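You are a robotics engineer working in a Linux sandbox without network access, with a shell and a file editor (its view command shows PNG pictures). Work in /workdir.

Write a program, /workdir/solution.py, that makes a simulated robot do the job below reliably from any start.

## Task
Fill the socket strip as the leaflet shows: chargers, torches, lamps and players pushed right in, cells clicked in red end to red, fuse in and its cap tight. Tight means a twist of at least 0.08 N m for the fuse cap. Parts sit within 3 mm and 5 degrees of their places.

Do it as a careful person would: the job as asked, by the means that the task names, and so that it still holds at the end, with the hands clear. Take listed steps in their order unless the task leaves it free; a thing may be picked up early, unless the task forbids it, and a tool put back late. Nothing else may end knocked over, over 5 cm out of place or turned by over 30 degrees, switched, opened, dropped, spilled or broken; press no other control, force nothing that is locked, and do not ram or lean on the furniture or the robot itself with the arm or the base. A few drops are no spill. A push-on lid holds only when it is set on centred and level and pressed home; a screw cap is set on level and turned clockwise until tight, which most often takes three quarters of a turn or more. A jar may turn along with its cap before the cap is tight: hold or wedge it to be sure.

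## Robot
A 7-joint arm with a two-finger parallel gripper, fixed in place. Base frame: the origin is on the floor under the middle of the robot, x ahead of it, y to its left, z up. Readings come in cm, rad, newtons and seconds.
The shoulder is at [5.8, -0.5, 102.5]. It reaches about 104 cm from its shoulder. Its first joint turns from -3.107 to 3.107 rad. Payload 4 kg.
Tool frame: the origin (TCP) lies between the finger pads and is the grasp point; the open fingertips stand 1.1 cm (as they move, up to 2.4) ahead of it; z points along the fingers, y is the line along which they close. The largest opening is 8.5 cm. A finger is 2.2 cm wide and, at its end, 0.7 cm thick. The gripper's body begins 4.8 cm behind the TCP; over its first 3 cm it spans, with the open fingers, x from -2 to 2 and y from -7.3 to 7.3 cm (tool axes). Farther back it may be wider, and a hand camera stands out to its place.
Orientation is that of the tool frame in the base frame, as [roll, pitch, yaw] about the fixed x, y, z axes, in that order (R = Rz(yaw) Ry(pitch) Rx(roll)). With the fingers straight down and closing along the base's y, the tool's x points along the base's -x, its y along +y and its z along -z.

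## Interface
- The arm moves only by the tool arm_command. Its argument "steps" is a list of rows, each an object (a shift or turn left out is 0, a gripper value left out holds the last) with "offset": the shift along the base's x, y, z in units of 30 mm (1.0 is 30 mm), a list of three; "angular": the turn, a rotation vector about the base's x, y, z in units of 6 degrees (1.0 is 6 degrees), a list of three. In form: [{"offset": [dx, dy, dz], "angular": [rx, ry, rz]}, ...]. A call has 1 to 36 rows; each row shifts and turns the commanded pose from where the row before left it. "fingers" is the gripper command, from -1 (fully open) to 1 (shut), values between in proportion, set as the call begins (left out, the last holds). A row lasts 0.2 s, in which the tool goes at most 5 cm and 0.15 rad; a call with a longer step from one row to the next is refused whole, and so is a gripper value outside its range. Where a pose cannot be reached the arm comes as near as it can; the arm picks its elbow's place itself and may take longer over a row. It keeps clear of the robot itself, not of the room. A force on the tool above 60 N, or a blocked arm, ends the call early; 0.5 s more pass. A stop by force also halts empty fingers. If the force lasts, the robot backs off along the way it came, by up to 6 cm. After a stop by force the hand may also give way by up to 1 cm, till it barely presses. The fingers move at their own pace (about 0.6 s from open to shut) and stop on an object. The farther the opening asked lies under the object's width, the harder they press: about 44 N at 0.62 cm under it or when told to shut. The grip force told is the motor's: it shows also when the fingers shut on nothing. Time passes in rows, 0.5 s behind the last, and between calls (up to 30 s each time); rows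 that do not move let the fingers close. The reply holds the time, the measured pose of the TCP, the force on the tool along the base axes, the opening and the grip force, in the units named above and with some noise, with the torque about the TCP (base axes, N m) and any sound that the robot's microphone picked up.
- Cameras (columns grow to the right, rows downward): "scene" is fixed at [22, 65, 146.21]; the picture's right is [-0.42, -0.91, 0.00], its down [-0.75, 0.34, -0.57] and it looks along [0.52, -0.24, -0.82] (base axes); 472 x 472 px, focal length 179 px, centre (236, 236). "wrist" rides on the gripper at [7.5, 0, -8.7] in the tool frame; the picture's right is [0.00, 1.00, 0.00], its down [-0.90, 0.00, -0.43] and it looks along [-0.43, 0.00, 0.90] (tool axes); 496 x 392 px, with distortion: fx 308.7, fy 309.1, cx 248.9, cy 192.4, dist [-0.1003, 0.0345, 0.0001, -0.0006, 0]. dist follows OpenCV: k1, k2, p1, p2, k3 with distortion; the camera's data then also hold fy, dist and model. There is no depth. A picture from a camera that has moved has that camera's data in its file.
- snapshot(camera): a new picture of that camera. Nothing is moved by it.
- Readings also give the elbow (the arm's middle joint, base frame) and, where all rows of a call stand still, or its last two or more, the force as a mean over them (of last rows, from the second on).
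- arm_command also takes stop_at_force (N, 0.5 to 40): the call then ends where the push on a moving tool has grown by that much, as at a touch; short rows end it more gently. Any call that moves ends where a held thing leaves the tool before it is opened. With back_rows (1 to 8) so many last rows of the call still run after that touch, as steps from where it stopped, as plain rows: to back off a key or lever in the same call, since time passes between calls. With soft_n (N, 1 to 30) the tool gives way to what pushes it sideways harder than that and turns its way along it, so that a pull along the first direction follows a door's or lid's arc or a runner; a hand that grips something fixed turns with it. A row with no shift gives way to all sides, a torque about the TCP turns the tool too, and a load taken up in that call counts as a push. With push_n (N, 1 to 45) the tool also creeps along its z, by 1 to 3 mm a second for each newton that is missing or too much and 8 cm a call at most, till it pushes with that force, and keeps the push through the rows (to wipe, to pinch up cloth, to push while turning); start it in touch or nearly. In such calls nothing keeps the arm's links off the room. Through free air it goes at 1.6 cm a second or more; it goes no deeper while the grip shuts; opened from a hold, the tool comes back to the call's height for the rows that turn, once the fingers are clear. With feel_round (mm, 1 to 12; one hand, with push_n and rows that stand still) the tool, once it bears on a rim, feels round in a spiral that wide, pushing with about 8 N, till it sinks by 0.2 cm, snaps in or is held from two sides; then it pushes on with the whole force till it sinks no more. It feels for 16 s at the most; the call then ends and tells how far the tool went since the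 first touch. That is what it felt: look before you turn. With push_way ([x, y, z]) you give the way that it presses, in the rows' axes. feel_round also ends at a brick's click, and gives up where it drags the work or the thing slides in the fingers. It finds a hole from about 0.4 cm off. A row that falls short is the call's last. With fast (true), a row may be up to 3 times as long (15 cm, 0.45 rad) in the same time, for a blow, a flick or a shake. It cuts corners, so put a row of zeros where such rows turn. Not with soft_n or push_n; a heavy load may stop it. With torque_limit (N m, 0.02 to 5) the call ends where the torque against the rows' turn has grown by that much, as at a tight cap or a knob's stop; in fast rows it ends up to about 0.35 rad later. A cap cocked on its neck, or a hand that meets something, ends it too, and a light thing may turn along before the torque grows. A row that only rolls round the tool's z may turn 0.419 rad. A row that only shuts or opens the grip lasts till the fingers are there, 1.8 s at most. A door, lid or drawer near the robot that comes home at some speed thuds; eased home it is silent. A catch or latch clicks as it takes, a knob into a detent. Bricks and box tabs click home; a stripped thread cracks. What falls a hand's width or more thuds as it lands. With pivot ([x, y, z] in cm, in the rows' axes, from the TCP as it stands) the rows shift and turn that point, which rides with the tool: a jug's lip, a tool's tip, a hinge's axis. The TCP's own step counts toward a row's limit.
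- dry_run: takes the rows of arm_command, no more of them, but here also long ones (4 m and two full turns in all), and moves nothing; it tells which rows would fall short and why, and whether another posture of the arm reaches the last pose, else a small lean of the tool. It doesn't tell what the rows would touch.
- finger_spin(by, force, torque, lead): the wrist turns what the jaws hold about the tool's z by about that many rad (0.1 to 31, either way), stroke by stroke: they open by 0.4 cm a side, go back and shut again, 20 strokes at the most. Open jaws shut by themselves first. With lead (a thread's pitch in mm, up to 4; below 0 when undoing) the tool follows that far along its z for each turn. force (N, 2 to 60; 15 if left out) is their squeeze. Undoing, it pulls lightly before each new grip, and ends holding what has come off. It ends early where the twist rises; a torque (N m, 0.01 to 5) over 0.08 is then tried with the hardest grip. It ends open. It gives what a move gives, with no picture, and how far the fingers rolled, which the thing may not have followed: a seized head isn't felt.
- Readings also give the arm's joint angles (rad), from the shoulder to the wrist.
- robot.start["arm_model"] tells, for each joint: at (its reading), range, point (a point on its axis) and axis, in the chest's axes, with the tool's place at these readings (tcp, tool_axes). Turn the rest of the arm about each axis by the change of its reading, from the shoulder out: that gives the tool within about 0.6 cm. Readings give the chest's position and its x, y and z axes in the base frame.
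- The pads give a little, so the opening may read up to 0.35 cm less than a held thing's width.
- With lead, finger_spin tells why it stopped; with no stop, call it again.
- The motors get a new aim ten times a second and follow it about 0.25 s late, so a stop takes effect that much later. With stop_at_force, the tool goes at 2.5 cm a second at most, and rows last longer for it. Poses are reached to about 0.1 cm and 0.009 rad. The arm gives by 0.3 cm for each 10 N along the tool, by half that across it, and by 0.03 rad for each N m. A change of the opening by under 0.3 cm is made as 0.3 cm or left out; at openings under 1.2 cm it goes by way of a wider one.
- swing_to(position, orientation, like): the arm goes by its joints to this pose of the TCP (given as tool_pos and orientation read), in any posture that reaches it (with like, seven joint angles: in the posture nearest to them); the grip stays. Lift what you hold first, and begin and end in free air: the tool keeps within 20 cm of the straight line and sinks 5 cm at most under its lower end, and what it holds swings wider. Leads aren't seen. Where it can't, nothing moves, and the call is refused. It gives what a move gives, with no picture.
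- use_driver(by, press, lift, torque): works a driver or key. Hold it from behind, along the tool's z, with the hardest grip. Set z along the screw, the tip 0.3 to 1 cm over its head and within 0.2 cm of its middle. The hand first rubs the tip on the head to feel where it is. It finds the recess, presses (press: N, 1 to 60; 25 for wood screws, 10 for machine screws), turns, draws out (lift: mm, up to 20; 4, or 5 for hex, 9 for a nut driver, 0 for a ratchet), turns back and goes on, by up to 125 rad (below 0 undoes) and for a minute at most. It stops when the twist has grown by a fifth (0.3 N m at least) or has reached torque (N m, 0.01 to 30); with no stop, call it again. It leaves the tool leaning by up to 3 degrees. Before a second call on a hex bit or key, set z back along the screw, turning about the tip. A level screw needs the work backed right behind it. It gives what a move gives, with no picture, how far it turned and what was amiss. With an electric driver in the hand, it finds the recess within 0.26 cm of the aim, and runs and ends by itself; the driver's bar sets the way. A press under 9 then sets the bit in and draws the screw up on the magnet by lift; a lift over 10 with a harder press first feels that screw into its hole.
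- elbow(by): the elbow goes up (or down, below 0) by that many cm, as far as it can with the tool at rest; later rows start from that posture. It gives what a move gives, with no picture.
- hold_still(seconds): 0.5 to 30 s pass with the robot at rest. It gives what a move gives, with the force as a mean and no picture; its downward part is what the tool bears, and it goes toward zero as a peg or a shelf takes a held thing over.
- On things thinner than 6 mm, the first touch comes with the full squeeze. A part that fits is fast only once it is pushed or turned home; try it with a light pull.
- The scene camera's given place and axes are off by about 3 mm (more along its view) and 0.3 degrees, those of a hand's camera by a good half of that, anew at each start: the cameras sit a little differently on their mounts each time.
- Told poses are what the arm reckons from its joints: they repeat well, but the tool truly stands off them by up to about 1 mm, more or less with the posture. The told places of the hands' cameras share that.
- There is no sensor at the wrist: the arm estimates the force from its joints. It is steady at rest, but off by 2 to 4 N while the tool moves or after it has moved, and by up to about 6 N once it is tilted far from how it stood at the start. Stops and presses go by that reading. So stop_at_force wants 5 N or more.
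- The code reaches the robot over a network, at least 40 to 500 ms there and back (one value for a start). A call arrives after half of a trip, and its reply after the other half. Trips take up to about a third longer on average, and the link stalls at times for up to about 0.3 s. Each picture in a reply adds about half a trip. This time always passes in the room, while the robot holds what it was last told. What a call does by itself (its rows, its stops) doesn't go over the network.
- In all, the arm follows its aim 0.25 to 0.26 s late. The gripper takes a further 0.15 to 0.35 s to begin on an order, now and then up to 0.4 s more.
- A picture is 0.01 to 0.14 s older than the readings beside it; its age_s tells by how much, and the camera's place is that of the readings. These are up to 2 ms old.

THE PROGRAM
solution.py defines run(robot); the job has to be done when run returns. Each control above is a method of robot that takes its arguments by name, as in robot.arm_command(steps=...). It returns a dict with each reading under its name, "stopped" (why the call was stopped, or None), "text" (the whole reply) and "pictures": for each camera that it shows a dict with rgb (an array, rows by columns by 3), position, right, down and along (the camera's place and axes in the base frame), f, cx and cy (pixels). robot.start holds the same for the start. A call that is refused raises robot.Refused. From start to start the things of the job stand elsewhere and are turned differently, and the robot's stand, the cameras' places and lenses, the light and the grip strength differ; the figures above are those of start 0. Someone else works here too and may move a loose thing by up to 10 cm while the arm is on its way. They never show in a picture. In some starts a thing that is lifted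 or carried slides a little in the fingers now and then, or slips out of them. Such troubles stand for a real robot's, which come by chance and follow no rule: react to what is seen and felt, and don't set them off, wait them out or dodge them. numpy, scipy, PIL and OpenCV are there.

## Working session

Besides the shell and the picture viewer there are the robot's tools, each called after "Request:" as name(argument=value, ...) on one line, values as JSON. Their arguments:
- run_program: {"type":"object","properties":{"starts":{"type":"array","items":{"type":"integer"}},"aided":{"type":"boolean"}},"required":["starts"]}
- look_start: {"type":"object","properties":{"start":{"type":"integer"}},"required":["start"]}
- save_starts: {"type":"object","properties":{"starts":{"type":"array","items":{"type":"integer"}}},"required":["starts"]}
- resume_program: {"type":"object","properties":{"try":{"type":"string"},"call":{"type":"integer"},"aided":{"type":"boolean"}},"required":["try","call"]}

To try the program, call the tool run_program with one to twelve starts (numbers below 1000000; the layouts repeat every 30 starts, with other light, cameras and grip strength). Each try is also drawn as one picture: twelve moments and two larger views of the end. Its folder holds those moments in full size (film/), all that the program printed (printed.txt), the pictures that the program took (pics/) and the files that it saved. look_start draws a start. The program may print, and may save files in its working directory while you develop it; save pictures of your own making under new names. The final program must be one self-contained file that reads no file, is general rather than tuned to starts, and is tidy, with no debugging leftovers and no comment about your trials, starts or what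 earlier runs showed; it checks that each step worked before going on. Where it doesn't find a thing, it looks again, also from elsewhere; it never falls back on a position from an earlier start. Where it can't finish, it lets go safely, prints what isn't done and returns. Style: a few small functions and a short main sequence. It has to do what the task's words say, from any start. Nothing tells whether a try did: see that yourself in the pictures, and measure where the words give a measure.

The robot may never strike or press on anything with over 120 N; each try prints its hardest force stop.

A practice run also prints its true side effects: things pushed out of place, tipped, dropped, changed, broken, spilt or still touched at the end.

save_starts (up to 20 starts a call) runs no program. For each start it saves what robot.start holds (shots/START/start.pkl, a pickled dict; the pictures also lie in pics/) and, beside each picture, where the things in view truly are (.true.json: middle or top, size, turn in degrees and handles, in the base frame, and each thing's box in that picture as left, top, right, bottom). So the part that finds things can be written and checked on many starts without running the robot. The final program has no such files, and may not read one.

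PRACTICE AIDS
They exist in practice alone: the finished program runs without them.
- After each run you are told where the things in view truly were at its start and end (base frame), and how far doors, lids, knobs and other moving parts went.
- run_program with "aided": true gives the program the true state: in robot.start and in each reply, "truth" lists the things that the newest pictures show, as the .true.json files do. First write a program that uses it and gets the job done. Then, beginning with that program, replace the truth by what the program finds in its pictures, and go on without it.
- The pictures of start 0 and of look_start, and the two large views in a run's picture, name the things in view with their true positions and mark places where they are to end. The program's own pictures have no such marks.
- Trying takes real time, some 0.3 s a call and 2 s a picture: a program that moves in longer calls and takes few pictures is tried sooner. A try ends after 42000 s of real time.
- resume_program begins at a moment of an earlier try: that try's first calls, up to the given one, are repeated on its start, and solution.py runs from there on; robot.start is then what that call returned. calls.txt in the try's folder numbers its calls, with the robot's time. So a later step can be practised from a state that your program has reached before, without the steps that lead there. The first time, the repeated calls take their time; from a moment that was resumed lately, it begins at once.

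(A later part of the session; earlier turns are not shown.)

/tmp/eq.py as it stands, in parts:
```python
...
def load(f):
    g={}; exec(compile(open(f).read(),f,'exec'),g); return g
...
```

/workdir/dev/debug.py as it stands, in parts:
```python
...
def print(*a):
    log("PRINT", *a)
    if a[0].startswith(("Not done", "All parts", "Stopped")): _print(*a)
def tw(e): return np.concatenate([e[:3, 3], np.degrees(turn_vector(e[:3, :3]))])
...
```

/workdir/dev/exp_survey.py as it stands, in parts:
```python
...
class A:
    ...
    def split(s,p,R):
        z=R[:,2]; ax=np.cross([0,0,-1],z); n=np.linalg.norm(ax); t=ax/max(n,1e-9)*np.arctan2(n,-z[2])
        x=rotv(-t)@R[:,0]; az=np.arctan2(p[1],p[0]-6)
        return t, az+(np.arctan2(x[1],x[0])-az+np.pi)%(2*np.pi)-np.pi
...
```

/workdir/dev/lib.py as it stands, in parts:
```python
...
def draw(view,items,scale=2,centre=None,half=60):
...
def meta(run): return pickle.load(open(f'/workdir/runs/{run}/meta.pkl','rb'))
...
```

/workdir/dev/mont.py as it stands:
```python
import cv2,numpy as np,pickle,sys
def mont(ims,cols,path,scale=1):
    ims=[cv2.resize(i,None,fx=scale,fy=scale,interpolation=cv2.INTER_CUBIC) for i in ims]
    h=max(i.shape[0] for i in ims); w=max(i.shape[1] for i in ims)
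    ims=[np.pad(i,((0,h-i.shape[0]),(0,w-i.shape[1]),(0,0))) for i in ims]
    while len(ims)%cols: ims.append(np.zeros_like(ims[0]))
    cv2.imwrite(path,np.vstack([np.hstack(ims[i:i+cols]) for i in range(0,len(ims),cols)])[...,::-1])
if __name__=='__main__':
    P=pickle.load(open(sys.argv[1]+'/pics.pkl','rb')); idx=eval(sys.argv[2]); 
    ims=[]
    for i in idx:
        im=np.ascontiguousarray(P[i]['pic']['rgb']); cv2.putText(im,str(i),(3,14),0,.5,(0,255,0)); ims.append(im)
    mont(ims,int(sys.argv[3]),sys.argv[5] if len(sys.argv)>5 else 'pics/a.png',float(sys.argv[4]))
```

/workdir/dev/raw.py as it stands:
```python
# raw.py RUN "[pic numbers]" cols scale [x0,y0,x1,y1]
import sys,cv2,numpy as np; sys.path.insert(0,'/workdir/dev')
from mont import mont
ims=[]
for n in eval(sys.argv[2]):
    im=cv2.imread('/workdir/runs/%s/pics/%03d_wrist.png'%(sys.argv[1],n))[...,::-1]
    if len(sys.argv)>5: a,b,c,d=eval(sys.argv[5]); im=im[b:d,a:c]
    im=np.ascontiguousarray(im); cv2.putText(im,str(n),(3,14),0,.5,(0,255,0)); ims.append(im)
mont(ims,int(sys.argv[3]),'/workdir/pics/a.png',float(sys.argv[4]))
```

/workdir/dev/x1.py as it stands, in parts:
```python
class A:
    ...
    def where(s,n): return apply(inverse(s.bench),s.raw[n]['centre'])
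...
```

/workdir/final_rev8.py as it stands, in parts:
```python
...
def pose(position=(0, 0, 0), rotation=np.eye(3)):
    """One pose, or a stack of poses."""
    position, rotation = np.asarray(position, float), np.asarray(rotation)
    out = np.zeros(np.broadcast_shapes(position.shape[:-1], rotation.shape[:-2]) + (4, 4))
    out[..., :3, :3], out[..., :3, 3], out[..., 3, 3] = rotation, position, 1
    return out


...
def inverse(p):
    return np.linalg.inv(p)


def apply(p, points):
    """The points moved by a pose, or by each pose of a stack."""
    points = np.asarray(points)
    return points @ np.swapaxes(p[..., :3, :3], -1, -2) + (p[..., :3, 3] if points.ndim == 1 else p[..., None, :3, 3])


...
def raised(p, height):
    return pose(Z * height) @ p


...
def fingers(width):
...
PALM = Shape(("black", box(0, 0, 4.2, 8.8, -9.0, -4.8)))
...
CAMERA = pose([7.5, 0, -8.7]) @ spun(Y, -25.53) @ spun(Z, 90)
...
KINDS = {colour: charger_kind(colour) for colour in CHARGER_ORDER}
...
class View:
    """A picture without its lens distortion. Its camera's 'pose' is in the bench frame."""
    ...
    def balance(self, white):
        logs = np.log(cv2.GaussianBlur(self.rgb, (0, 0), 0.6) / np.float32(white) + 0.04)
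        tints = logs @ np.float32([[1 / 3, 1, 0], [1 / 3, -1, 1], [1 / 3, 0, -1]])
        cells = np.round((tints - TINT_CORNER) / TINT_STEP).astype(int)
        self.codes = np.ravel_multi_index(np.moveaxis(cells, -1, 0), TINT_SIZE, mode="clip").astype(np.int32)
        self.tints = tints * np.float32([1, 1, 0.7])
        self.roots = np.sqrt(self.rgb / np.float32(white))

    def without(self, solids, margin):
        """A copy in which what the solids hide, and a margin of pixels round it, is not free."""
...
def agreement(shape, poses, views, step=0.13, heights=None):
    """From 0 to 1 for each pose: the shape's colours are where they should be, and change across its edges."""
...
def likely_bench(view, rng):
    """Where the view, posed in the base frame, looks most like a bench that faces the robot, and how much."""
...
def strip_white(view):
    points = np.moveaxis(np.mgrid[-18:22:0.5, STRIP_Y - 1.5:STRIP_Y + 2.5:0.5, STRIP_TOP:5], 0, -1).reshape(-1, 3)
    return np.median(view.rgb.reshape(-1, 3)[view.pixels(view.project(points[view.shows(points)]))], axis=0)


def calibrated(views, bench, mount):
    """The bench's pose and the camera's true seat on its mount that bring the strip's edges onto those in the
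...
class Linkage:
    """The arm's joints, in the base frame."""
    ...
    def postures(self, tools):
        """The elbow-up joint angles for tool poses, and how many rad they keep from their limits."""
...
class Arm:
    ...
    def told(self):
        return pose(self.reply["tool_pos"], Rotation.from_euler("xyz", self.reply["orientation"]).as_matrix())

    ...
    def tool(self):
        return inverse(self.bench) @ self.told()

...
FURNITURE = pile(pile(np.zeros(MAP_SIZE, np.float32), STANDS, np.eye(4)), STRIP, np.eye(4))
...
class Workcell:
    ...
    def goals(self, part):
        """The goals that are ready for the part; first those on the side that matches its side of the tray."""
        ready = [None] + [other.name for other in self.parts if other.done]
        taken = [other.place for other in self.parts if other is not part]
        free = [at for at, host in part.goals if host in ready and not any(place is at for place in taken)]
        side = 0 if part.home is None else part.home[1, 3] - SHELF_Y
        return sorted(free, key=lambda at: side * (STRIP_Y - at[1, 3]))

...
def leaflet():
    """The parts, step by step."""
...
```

```bash
cd /workdir && cat > dev/offline.py <<'E'
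# calibrate a run of the final build (no meta.pkl) from its pictures
exec(open('/workdir/dev/lib.py').read())
class Off:
    def __init__(s,run):
        s.run=run; s.ns=sorted(int(os.path.basename(f).split('_')[0]) for f in glob.glob(f'/workdir/runs/{run}/pics/*_wrist.png'))[1:]
        s.bench,s.mount,s.white=np.eye(4),np.eye(4),None; rng=np.random.default_rng(0)
        v=s.raw(s.ns[1]); s.bench,_=likely_bench(v,rng); V=[s.view(n) for n in s.ns[2:7]]
        s.bench,s.mount,fit=calibrated(V,s.bench,np.eye(4)); s.white=np.median([strip_white(v) for v in V],axis=0)
    def raw(s,n):
        f=f'/workdir/runs/{s.run}/pics/%03d_wrist.png'%n; pic=json.load(open(f[:-3]+'json')); pic['rgb']=cv2.imread(f)[...,::-1]; return View(pic)
    def view(s,n,width=8.5):
        v=s.raw(n); v.pose,v.tool=(inverse(s.bench)@v.told@e for e in (s.mount,inverse(CAMERA)))
        v=v.without([apply(v.tool,q) for sh in (fingers(width),PALM) for _,q in sh.solids],9 if s.white is None else 4)
        v.balance(strip_white(v) if s.white is None else s.white); return v
E
cat > /tmp/t.py <<'E'
exec(open('/workdir/dev/offline.py').read())
o=Off('037_start117'); k=KINDS['fuse']; goal=leaflet()[0][0].goals[0][0]
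for ns in ((66,68),(80,83),(97,99)):
    V=[o.view(n) for n in ns]
    print(ns,agreement(k.shape,np.array([raised(goal,l) for l in (0,.12,.35,.7,1.0)]),V,heights=FURNITURE), [agreement(k.shape,np.array([raised(goal,l) for l in (0,.12,.35,.7,1.0)]),[v],heights=FURNITURE) for v in V])
V=[o.view(n) for n in (66,68,80,83)]
mont([draw(v,[(k.shape,raised(goal,l))],6,goal[:3,3]+[0,0,1.5],25) for l in (0,.7) for v in V],4,'pics/a.png')
E
python /tmp/t.py
```

```text
(66, 68) [0.45 0.44 0.41 0.44 0.41] [array([0.41, 0.39, 0.35, 0.42, 0.43]), array([0.45, 0.45, 0.44, 0.44, 0.37])]
(80, 83) [0.44 0.43 0.42 0.41 0.4 ] [array([0.36, 0.34, 0.33, 0.35, 0.34]), array([0.47, 0.48, 0.48, 0.45, 0.44])]
(97, 99) [0.45 0.44 0.44 0.43 0.42] [array([0.37, 0.36, 0.34, 0.35, 0.35]), array([0.48, 0.48, 0.49, 0.48, 0.45])]
```

View /workdir/pics/a.png

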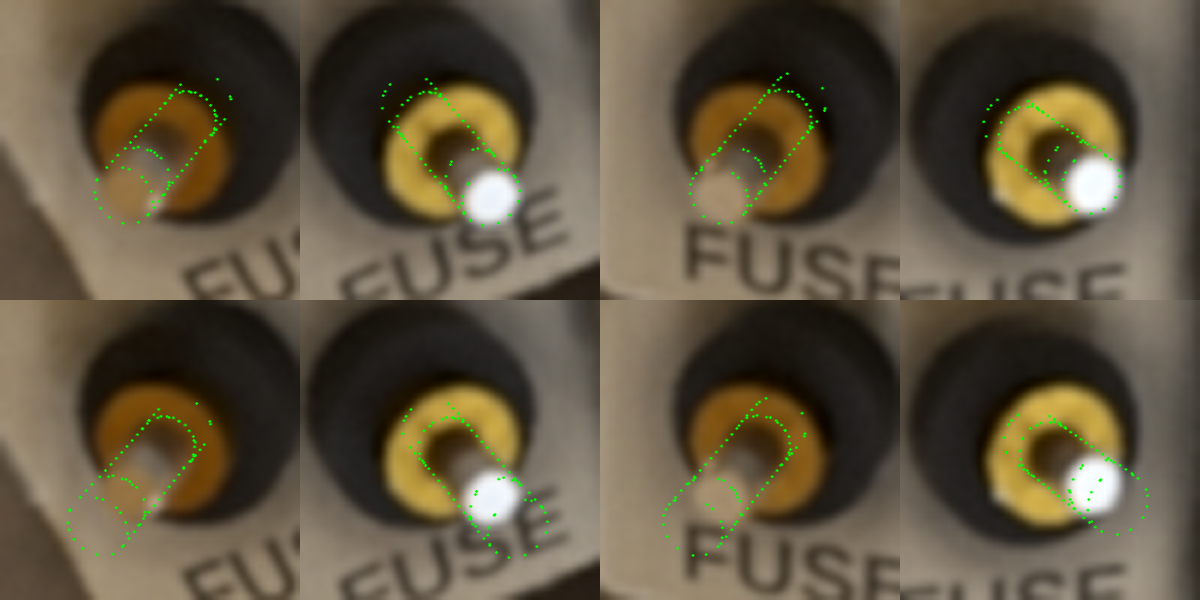

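```bash
cd /workdir && cat > dev/where.py <<'E'
# where.py RUN a b : for each picture, time and where the camera looks (bench frame)
exec(open('/workdir/dev/offline.py').read())
o=Off(sys.argv[1]); T=[l.split() for l in open(f'/workdir/runs/{sys.argv[1]}/calls.txt') if 'snapshot' in l]; s=''
for n,t in zip(o.ns,T):
    if int(sys.argv[2])<=float(t[1])<=int(sys.argv[3]):
        p=json.load(open(f'/workdir/runs/{o.run}/pics/%03d_wrist.json'%n)); B=inverse(o.bench); cam=B@pose(p['position'],np.column_stack([p['right'],p['down'],p['along']])); tool=cam@inverse(CAMERA)
        look=cam[:3,3]+cam[:3,2]*(cam[2,3]-4)/-cam[2,2]
        s+='%d(#%s %ds at %.0f,%.0f z%.0f) '%(n,t[0],float(t[1]),look[0],look[1],tool[2,3])
print(s)
E
python dev/where.py 037_start114 380 1000
```

```text
173(#142 381s at -12,-8 z26) 176(#144 385s at -3,-7 z26) 178(#146 388s at 6,-8 z26) 180(#148 391s at 15,-7 z26) 182(#150 394s at 23,-8 z26) 184(#152 398s at 33,-7 z26) 187(#154 418s at 20,-0 z13) 189(#156 422s at 21,-0 z13) 191(#158 426s at 21,0 z11) 197(#164 438s at 21,1 z9) 205(#171 452s at -29,-8 z26) 207(#173 455s at -21,-7 z26) 209(#175 458s at -12,-8 z26) 211(#177 461s at -3,-7 z26) 214(#179 465s at 6,-8 z26) 216(#181 468s at 15,-7 z26) 218(#183 471s at 23,-8 z26) 220(#185 475s at 33,-7 z26) 224(#188 501s at -21,0 z12) 226(#190 504s at -21,-0 z12) 228(#192 508s at -21,0 z10) 234(#198 519s at -21,1 z9) 237(#200 524s at 3,10 z11) 250(#213 547s at 3,9 z13) 252(#215 551s at 3,9 z13) 255(#217 555s at -11,-1 z13) 257(#219 559s at -10,-1 z12) 260(#222 567s at -10,-0 z10) 266(#228 578s at -10,-0 z10) 268(#230 583s at 11,9 z11) 282(#243 607s at 10,10 z14) 284(#245 611s at 11,9 z14) 286(#247 616s at 10,0 z12) 289(#249 620s at 10,-0 z13) 291(#251 625s at 10,0 z10) 297(#257 636s at 10,-0 z10) 299(#259 640s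 at 18,9 z11) 313(#272 664s at 19,10 z13) 315(#274 668s at 20,9 z13) 317(#276 672s at 18,-0 z13) 319(#278 676s at 18,-1 z13) 321(#280 681s at 18,0 z11) 328(#286 692s at 18,1 z9) 330(#288 698s at -5,10 z11) 361(#318 750s at -5,9 z14) 363(#320 754s at -4,10 z13) 384(#340 791s at -6,9 z14) 386(#342 795s at -5,9 z14) 407(#362 833s at -6,10 z14) 409(#364 837s at -6,9 z14) 433(#387 878s at -29,-8 z26) 435(#389 881s at -21,-7 z26) 437(#391 884s at -12,-8 z26) 439(#393 887s at -3,-7 z26) 441(#395 891s at 6,-8 z26) 443(#397 894s at 15,-7 z26) 446(#399 897s at 23,-8 z26) 448(#401 900s at 33,-7 z26) 451(#404 921s at -3,4 z13) 455(#408 928s at -2,4 z12) 458(#411 937s at -7,5 z12) 466(#418 951s at -11,9 z14) 471(#423 965s at -26,0 z10) 479(#431 986s at -20,0 z12) 483(#435 993s at -20,0 z13) 486(#437 998s at -20,0 z10) 
```

```bash
cd /workdir && python dev/raw.py 037_start114 "[328,330,361,363,384,409,451,458]" 4 1 ; sed -n '288,364p' runs/037_start114/calls.txt | awk '{printf "%s:%s ",$1,$2}'
```

```text
288:698.1 289:700.1 290:703.1 291:704.8 292:706.5 293:708.3 294:710.1 295:711.8 296:713.5 297:715.1 298:716.6 299:718.2 300:719.7 301:721.1 302:722.4 303:723.8 304:725.9 305:727.4 306:729.0 307:730.5 308:732.1 309:733.6 310:735.2 311:736.7 312:738.2 313:740.3 314:742.6 315:744.6 316:746.1 317:750.1 318:750.5 319:753.6 320:754.1 321:759.7 322:761.8 323:763.6 324:766.1 325:767.6 326:769.2 327:770.7 328:772.2 329:773.8 330:775.3 331:776.8 332:778.1 333:779.6 334:780.8 335:782.5 336:783.6 337:785.6 338:787.5 339:791.2 340:791.7 341:794.8 342:795.2 343:800.6 344:802.8 345:804.5 346:807.0 347:808.6 348:810.1 349:811.6 350:813.1 351:814.6 352:816.1 353:817.7 354:819.1 355:820.7 356:822.0 357:823.7 358:824.9 359:826.9 360:828.8 361:832.9 362:833.4 363:836.7 364:837.1 
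```

View /workdir/pics/a.png

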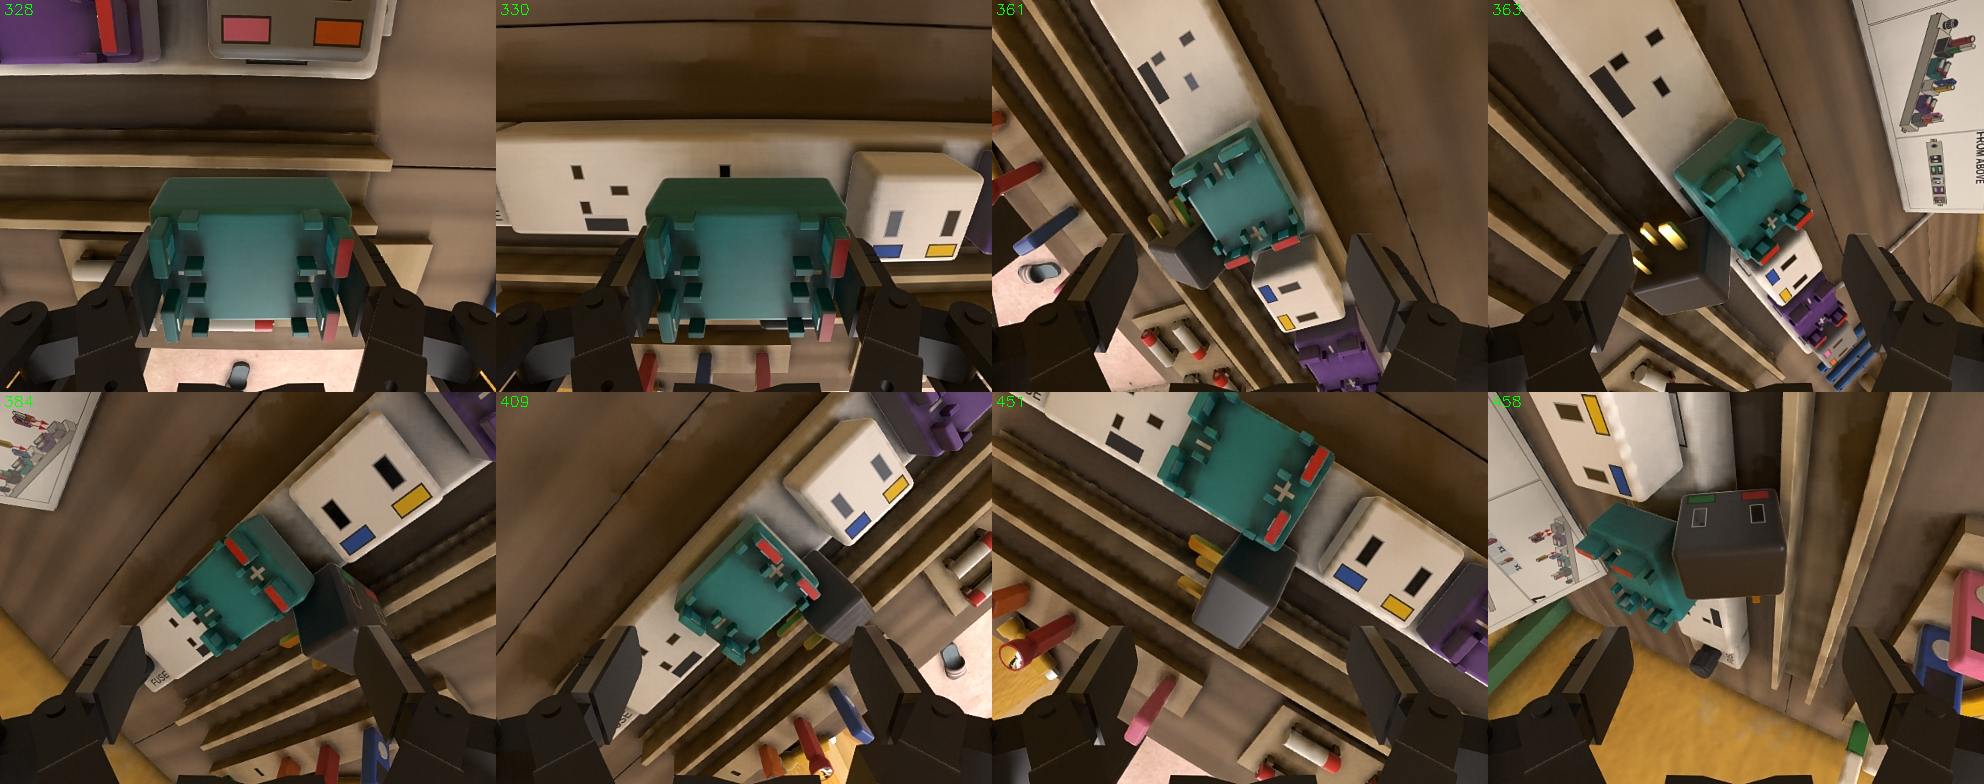

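```bash
cd /workdir && python dev/where.py 037_start111 1050 1500 | tr ')' '\n' | grep -E "at -1[2-7],(8|9|10|11) " | tr '\n' ')'; echo; echo; python dev/where.py 037_start117 560 1000 | sed 's/(#[0-9]* / /g; s/ at / /g' | cut -c1-3000
```

```text
 657(#605 1070s at -13,9 z16) 664(#612 1087s at -14,10 z14) 670(#618 1094s at -14,10 z13) 696(#643 1140s at -13,10 z15)

299 563s -29,13 z25) 301 565s -21,14 z26) 303 568s -12,13 z26) 305 571s -3,14 z26) 307 574s 6,13 z26) 309 577s 15,14 z26) 311 580s 23,13 z25) 313 583s 32,14 z25) 317 593s -29,-8 z26) 319 595s -21,-7 z26) 321 598s -12,-8 z26) 323 600s -3,-7 z26) 325 603s 6,-8 z26) 327 606s 15,-7 z26) 329 608s 23,-8 z26) 331 611s 33,-7 z26) 335 641s -22,9 z14) 337 644s -21,10 z14) 339 649s -29,-7 z26) 341 651s -21,-7 z26) 343 654s -12,-8 z26) 345 656s -3,-7 z26) 347 659s 6,-7 z26) 349 662s 15,-7 z26) 351 664s 23,-7 z26) 353 667s 33,-7 z26) 357 696s -29,13 z25) 359 698s -21,14 z26) 361 701s -12,13 z25) 363 704s -3,14 z26) 365 707s 6,13 z25) 367 710s 15,14 z26) 369 713s 23,13 z25) 371 716s 32,15 z25) 374 725s -19,-6 z13) 377 729s -20,-7 z13) 379 734s -29,-7 z26) 381 736s -21,-7 z26) 383 739s -12,-7 z26) 385 742s -3,-6 z26) 387 744s 6,-7 z26) 389 747s 15,-6 z26) 391 749s 23,-7 z26) 393 752s 33,-6 z26) 397 782s -29,13 z25) 399 785s -21,15 z26) 401 788s -12,13 z25) 403 790s -3,15 z26) 405 793s 6,13 z25) 407 796s 15,15 z26) 409 799s 23,13 z25) 411 802s 32,15 z25) 414 811s -18,-10 z13) 421 823s -29,-8 z26) 423 826s -21,-7 z26) 425 828s -12,-8 z26) 427 831s -3,-7 z26) 429 834s 6,-8 z26) 431 836s 15,-7 z26) 433 839s 23,-8 z26) 435 842s 33,-7 z26) 439 871s -29,13 z25) 441 873s -21,14 z26) 443 876s -12,13 z25) 445 879s -3,14 z26) 447 882s 6,13 z26) 449 885s 15,14 z26) 451 888s 23,13 z25) 453 891s 32,14 z25) 455 897s 25,-7 z10) 457 900s 24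,-7 z10) 460 908s -29,-8 z26) 462 910s -21,-7 z26) 465 913s -12,-8 z26) 467 916s -3,-7 z26) 469 919s 6,-8 z26) 471 921s 15,-7 z26) 473 923s 23,-8 z26) 475 927s 33,-7 z26) 478 955s -29,13 z25) 480 958s -21,14 z26) 482 961s -12,13 z25) 485 964s -3,14 z26) 487 966s 6,13 z25) 489 969s 15,14 z26) 491 972s 23,13 z25) 493 975s 32,14 z25) 496 985s -27,-5 z10) 498 989s -29,-5 z10) 500 993s -20,-3 z15) 502 995s -17,-3 z15) 
```

```bash
cd /workdir && python dev/where.py 037_start111 820 1180 | sed 's/(#[0-9]* / /g; s/ at / /g'; python - <<'E'
exec(open('/workdir/dev/offline.py').read())
o=Off('037_start117'); S=pickle.load(open('/workdir/shots/27/start.pkl','rb')); L=Linkage(S); print(tw(o.bench),L.shoulder)
for n in (374,377,414):
    v=o.view(n); t=o.bench@v.tool; print(n,t[:3,3],t[:3,2],L.postures(t))
E
grep -A7 " 811.* snapshot" runs/037_start117/calls.txt
```

```text
495 822s -1,-3 z8) 497 826s -0,-2 z7) 503 835s -0,-2 z7) 505 837s 9,-4 z6) 512 848s 9,-5 z10) 514 850s 8,-6 z10) 517 858s 12,-6 z7) 524 866s 12,-6 z6) 526 869s 10,11 z13) 536 884s 10,12 z15) 538 887s 11,9 z16) 540 892s -8,-8 z12) 542 895s -8,-8 z12) 545 902s -8,-8 z11) 552 911s -10,-9 z9) 554 914s 3,9 z15) 580 950s 3,8 z18) 582 953s 7,9 z18) 585 957s -2,-14 z9) 587 960s -4,-16 z9) 590 969s 3,-15 z7) 596 977s 5,-13 z5) 601 987s -21,9 z16) 628 1023s -12,7 z19) 630 1026s -9,11 z18) 632 1030s -9,7 z17) 634 1032s -7,10 z16) 639 1040s -29,-8 z26) 641 1042s -21,-7 z26) 643 1044s -12,-8 z26) 645 1047s -3,-7 z26) 647 1049s 6,-8 z26) 649 1052s 15,-7 z26) 651 1054s 23,-8 z26) 653 1056s 33,-7 z26) 657 1070s -13,9 z16) 661 1076s -10,8 z16) 664 1087s -14,10 z14) 670 1094s -14,10 z13) 673 1102s -16,-9 z8) 680 1114s -14,-9 z12) 684 1120s -14,-9 z13) 688 1128s -13,-9 z12) 694 1137s -15,-9 z9) 696 1140s -13,10 z15) 713 1167s -18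,8 z19) 715 1169s -14,7 z19) 717 1174s -29,-9 z15) 719 1176s -29,-9 z15) 
[ 40.98  31.08  73.     0.    -0.   -44.98] [  5.98   0.   102.5 ]
374 [26.75 41.95 85.99] [-0.34 -0.   -0.94] (array([ 0.93,  0.71,  0.  ,  1.52, -0.3 ,  1.14,  0.8 ]), np.float64(0.8975563416998726))
377 [18.56 42.01 86.02] [ 0.34  0.   -0.94] (array([ 1.52,  0.53,  0.  ,  1.89,  0.52,  0.77, -0.33]), np.float64(0.6374732883893657))
414 [21.23 36.61 86.22] [-0.04  0.17 -0.98] (array([ 1.08,  0.39,  0.  ,  2.08, -0.23,  0.55,  0.94]), np.float64(0.44634591217652275))
371 811.8 s snapshot
372 816.0 s arm_command
373 816.9 s arm_command
374 818.1 s arm_command
375 819.0 s arm_command
376 823.5 s arm_command
377 823.7 s snapshot
378 825.8 s arm_command
```

```bash
cd /workdir && python dev/raw.py 037_start111 "[596,601,628,630,657,661,664,670]" 4 1; cat > /workdir/solution.py <<'E'
def run(robot):
    print(robot.start["text"][:900])
E
```

```text
(no output)
```

View /workdir/pics/a.png

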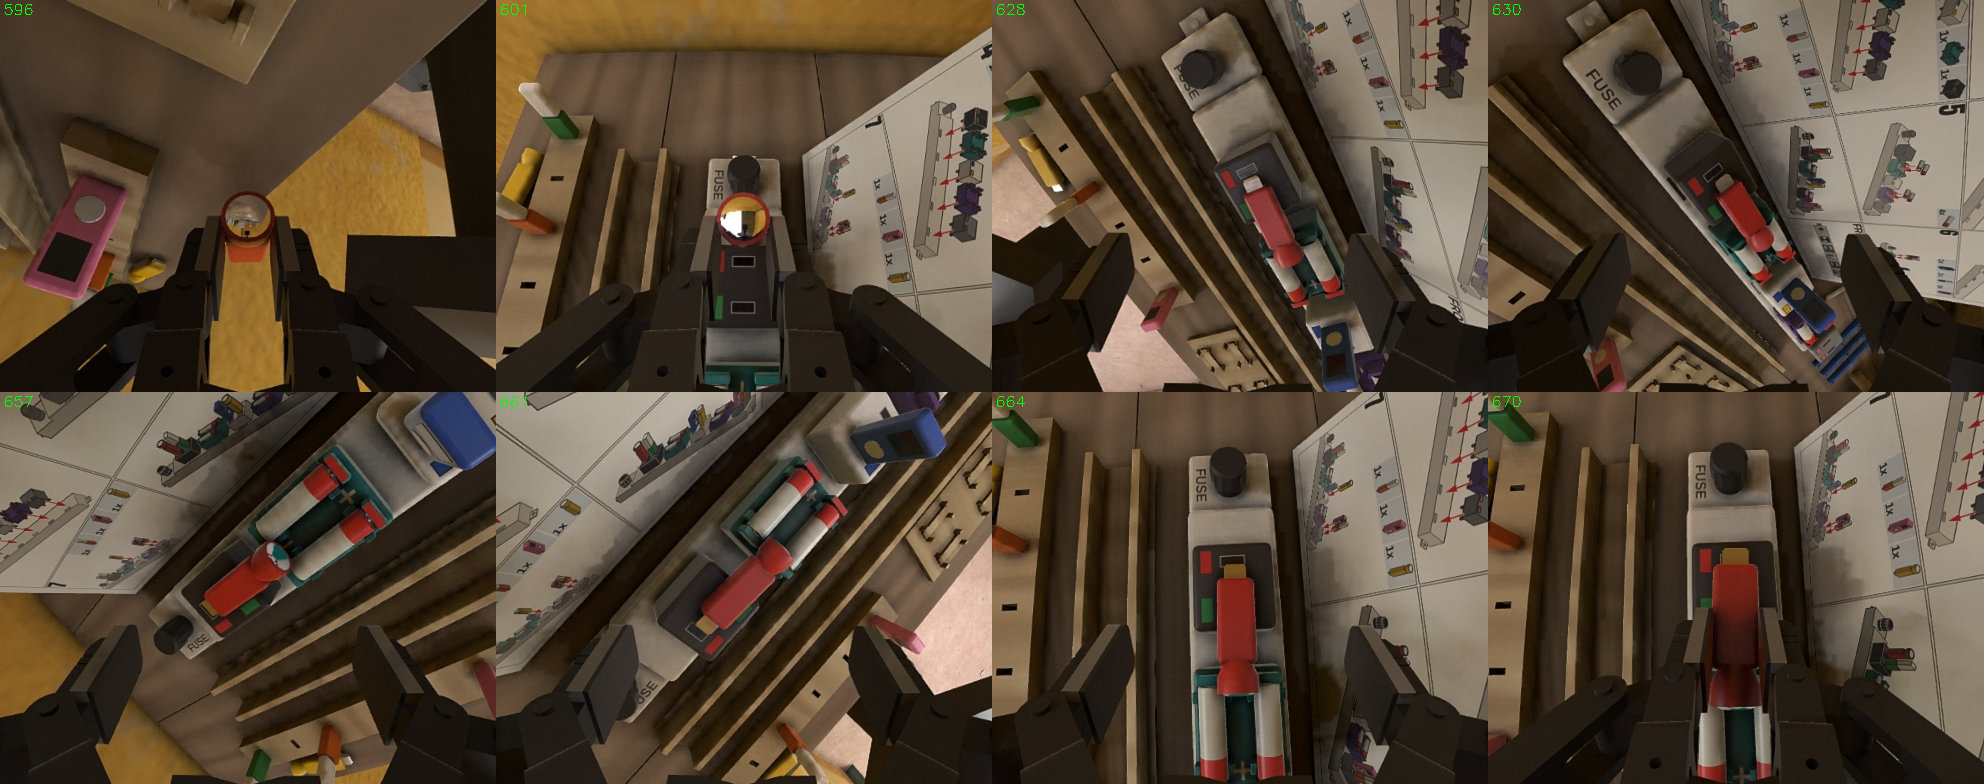

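Request:
resume_program(try="037_start117", call=372)

```text
start 117: the program ran to its end; ended at 816 s after 0 calls; force stops 0; side effects: none; picture: runs/039_start117/film.png
truly, at the start (base frame, cm): fuse middle [52.3, 7.8, 75.1], turned -45.0 degrees; black usb charger middle [41.1, 31.0, 76.7], turned -45.0 degrees; green usb lamp middle [14.8, 45.3, 77.7], turned -45.0 degrees; teal cell charger middle [66.5, 11.4, 75.6], turned -31.0 degrees; rechargeable cell middle [43.3, 20.0, 74.9], turned -45.0 degrees; rechargeable cell middle [40.1, 16.8, 74.9], turned 135.0 degrees; white usb charger middle [26.4, 45.7, 76.7], turned -45.0 degrees; blue usb player middle [29.0, 31.1, 76.9], turned -45.0 degrees; yellow usb torch middle [21.7, 33.1, 73.8], turned 136.0 degrees; purple cell charger middle [33.7, 38.4, 76.9], turned -45.0 degrees; rechargeable cell middle [49.2, 13.9, 74.9], turned 135.0 degrees; rechargeable cell middle [46.0, 11.1, 74.9], turned -45.0 degrees; grey usb charger middle [48.5, 23.6, 76.7], turned -45.0 degrees; pink usb player middle [32.5, 27.6, 76.9], turned -45.0 degrees; orange usb lamp middle [21.9, 38.2, 77.7], turned -45.0 degrees; fuse cap middle [56.9, 0.9, 74.5], turned 6.0 degrees
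truly, at the end (base frame, cm): fuse middle [32.0, 53.6, 77.4], turned -42.0 degrees; black usb charger middle [41.1, 31.0, 76.7], turned -45.0 degrees; red usb torch middle [28.5, 36.8, 73.8], turned -43.0 degrees; green usb lamp middle [14.8, 45.3, 77.7], turned -45.0 degrees; teal cell charger middle [66.5, 11.4, 75.6], turned -31.0 degrees; rechargeable cell middle [43.3, 20.0, 74.9], turned -45.0 degrees; rechargeable cell middle [40.1, 16.8, 74.9], turned 135.0 degrees; white usb charger middle [26.4, 45.7, 76.7], turned -45.0 degrees; blue usb player middle [29.0, 31.1, 76.9], turned -45.0 degrees; yellow usb torch middle [21.7, 33.1, 73.8], turned 136.0 degrees; purple cell charger middle [33.7, 38.4, 76.9], turned -45.0 degrees; rechargeable cell middle [49.2, 13.9, 74.9], turned 135.0 degrees; rechargeable cell middle [46.0, 11.1, 74.9], turned -45.0 degrees; grey usb charger middle [48.5, 23.6, 76.7], turned -45.0 degrees; pink usb player middle [32.5, 27.6, 76.9], turned -45.0 degrees; orange usb lamp middle [21.9, 38.2, 77.7], turned -45.0 degrees
time_s: 816.0
tool_pos: [15.17, 37.28, 84.11]
orientation: [2.671, 0.101, 2.004]
ft_force: [-1.9, -0.2, -0.3]
ft_torque: [0.05, -0.25, 0.13]
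width: 8.46
finger_force: 0.1
joint angles: [1.642, 0.497, -0.086, 2.173, 0.946, 0.658, -0.506]
elbow: [5.1, 20.01, 139.5]
joints allow a turn about the tool's z of: [0.175, -3.84]
chest position: [-0.01, 0.0, 102.48]
chest axes: [[1.0, 0.0, 0.0], [0.0, 1.0, 0.0], [0.0, 0.0, 1.0]]
stops so far: 1
stopped in row 9: the arm was blocked (arm near the robot's body); the commanded pose is now the measured one
```

```bash
cd /workdir && cp final_rev8.py solution.py
```

```text
(no output)
```

```bash
cd /workdir && ls runs/039_start117/film | tail -2; python - <<'E'
import cv2,glob
a=cv2.imread(sorted(glob.glob('/workdir/runs/039_start117/film/*'))[-1]); b=cv2.imread('/workdir/runs/039_start117/film.png'); print(a.shape,b.shape)
cv2.imwrite('/workdir/pics/a.png',b[b.shape[0]*1//2:])
E
grep -h -E "^ *[0-9]+ +(press|== FIT)" runs/03[134]_*/log.txt | awk '/== FIT/{n=$4" "$5} /press/{ if ($0 !~ /snap/ && n ~ /torch|lamp|player/) print n, $0; else if (n ~ /torch|lamp|player/) ok++} END{print ok}' | cut -c1-220
```

```text
10_637s.png
11_816s.png
(400, 640, 3) (1000, 1280, 3)
yellow torch 2460       press 14.09/10 13.94/15 13.80/20 13.71/27 13.67/30 13.57/33 13.53/35 13.42/38 13.29/38 10.51/3 end 10.51/2 
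yellow torch 2551       press 9.49/17 end 9.55/2 
yellow torch 2571       press  end 9.60/4 
yellow torch 2592       press 9.46/14 end 9.53/2 
yellow torch 1904       press 14.09/5 14.06/12 14.06/16 14.05/22 14.05/28 14.05/31 14.05/33 14.07/35 14.06/38 13.64/32 13.27/34 13.27/37 13.27/40 13.27/43 end 13.87/-3 
yellow torch 2016       press 13.28/4 13.27/10 13.25/15 13.25/21 13.26/27 13.26/31 13.26/33 13.25/36 13.23/38 13.21/40 13.20/42 13.18/1 end 13.19/-1 
yellow torch 2074       press 13.19/8 13.16/14 13.15/20 13.18/26 13.16/31 13.17/34 13.15/37 13.13/39 13.10/41 12.77/39 12.55/39 11.89/-3 end 11.94/-4 
yellow torch 2099       press 11.91/-2 11.52/1 11.51/7 11.48/13 11.49/19 11.47/25 11.47/31 11.47/33 11.47/36 11.46/39 11.46/41 11.45/43 end 11.50/-1 
blue player  911       press 13.44/11 13.41/16 13.40/21 13.39/25 13.23/25 13.21/28 13.14/30 13.10/32 end 13.23/0 
yellow torch 1352       press 6.01/-1 6.00/8 5.97/13 end 6.02/-1 
red torch 1116       press 15.30/9 15.29/14 15.24/19 15.22/24 15.19/25 15.17/26 15.13/27 15.09/28 15.05/30 end 15.21/-0 
blue player  932       press 12.97/14 12.90/22 12.88/25 12.87/28 12.68/28 12.67/32 end 12.72/2 
yellow torch 1319       press 6.02/3 6.01/8 6.00/11 5.99/16 end 6.03/0 
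blue player 5208       press 12.48/-1 12.00/-1 11.46/-2 10.89/-0 10.38/-1 10.14/2 10.14/8 10.13/15 10.13/20 10.12/24 10.12/27 10.11/29 10.11/33 end 10.13/2 
blue player 5209       press  end 10.13/2 
123
```

View /workdir/pics/a.png

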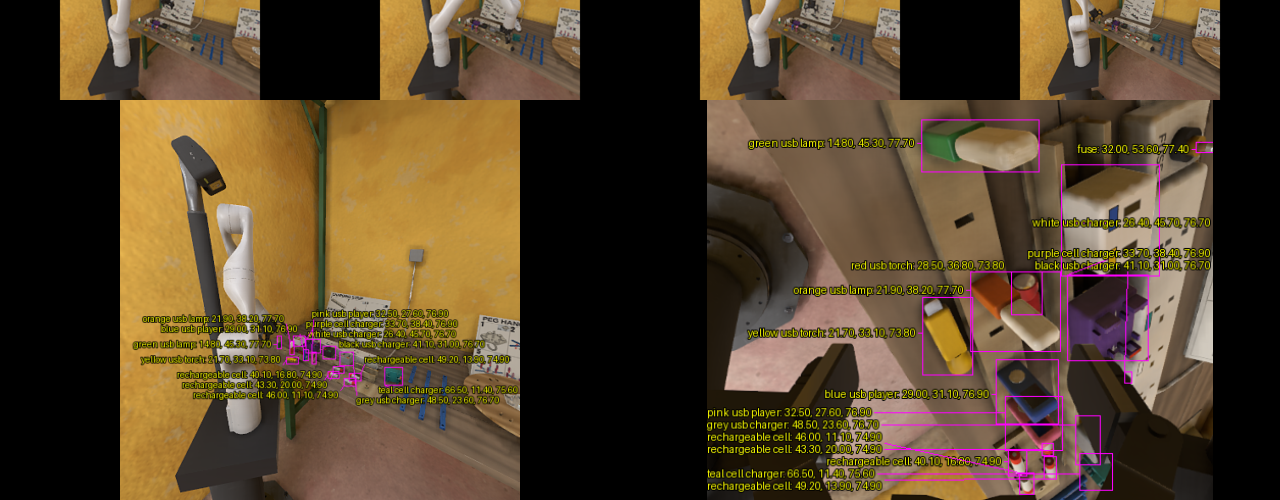

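```bash
cd /workdir; ls; wc -l src/*.py; cmp solution.py final_rev8.py && echo same
```

```text
dev
final_rev8.py
kin.py
pics
runs
shots
solution.py
src
src_old10
src_old4
src_old5
src_old6
src_old7
src_old8
src_old9
start0
tab.py
  196 src/a_geometry.py
  117 src/b_things.py
   80 src/bb_kinds.py
  373 src/c_vision.py
   80 src/cb_bench.py
  199 src/d_arm.py
  242 src/e_plan.py
  470 src/f_work.py
 1757 total
same
```

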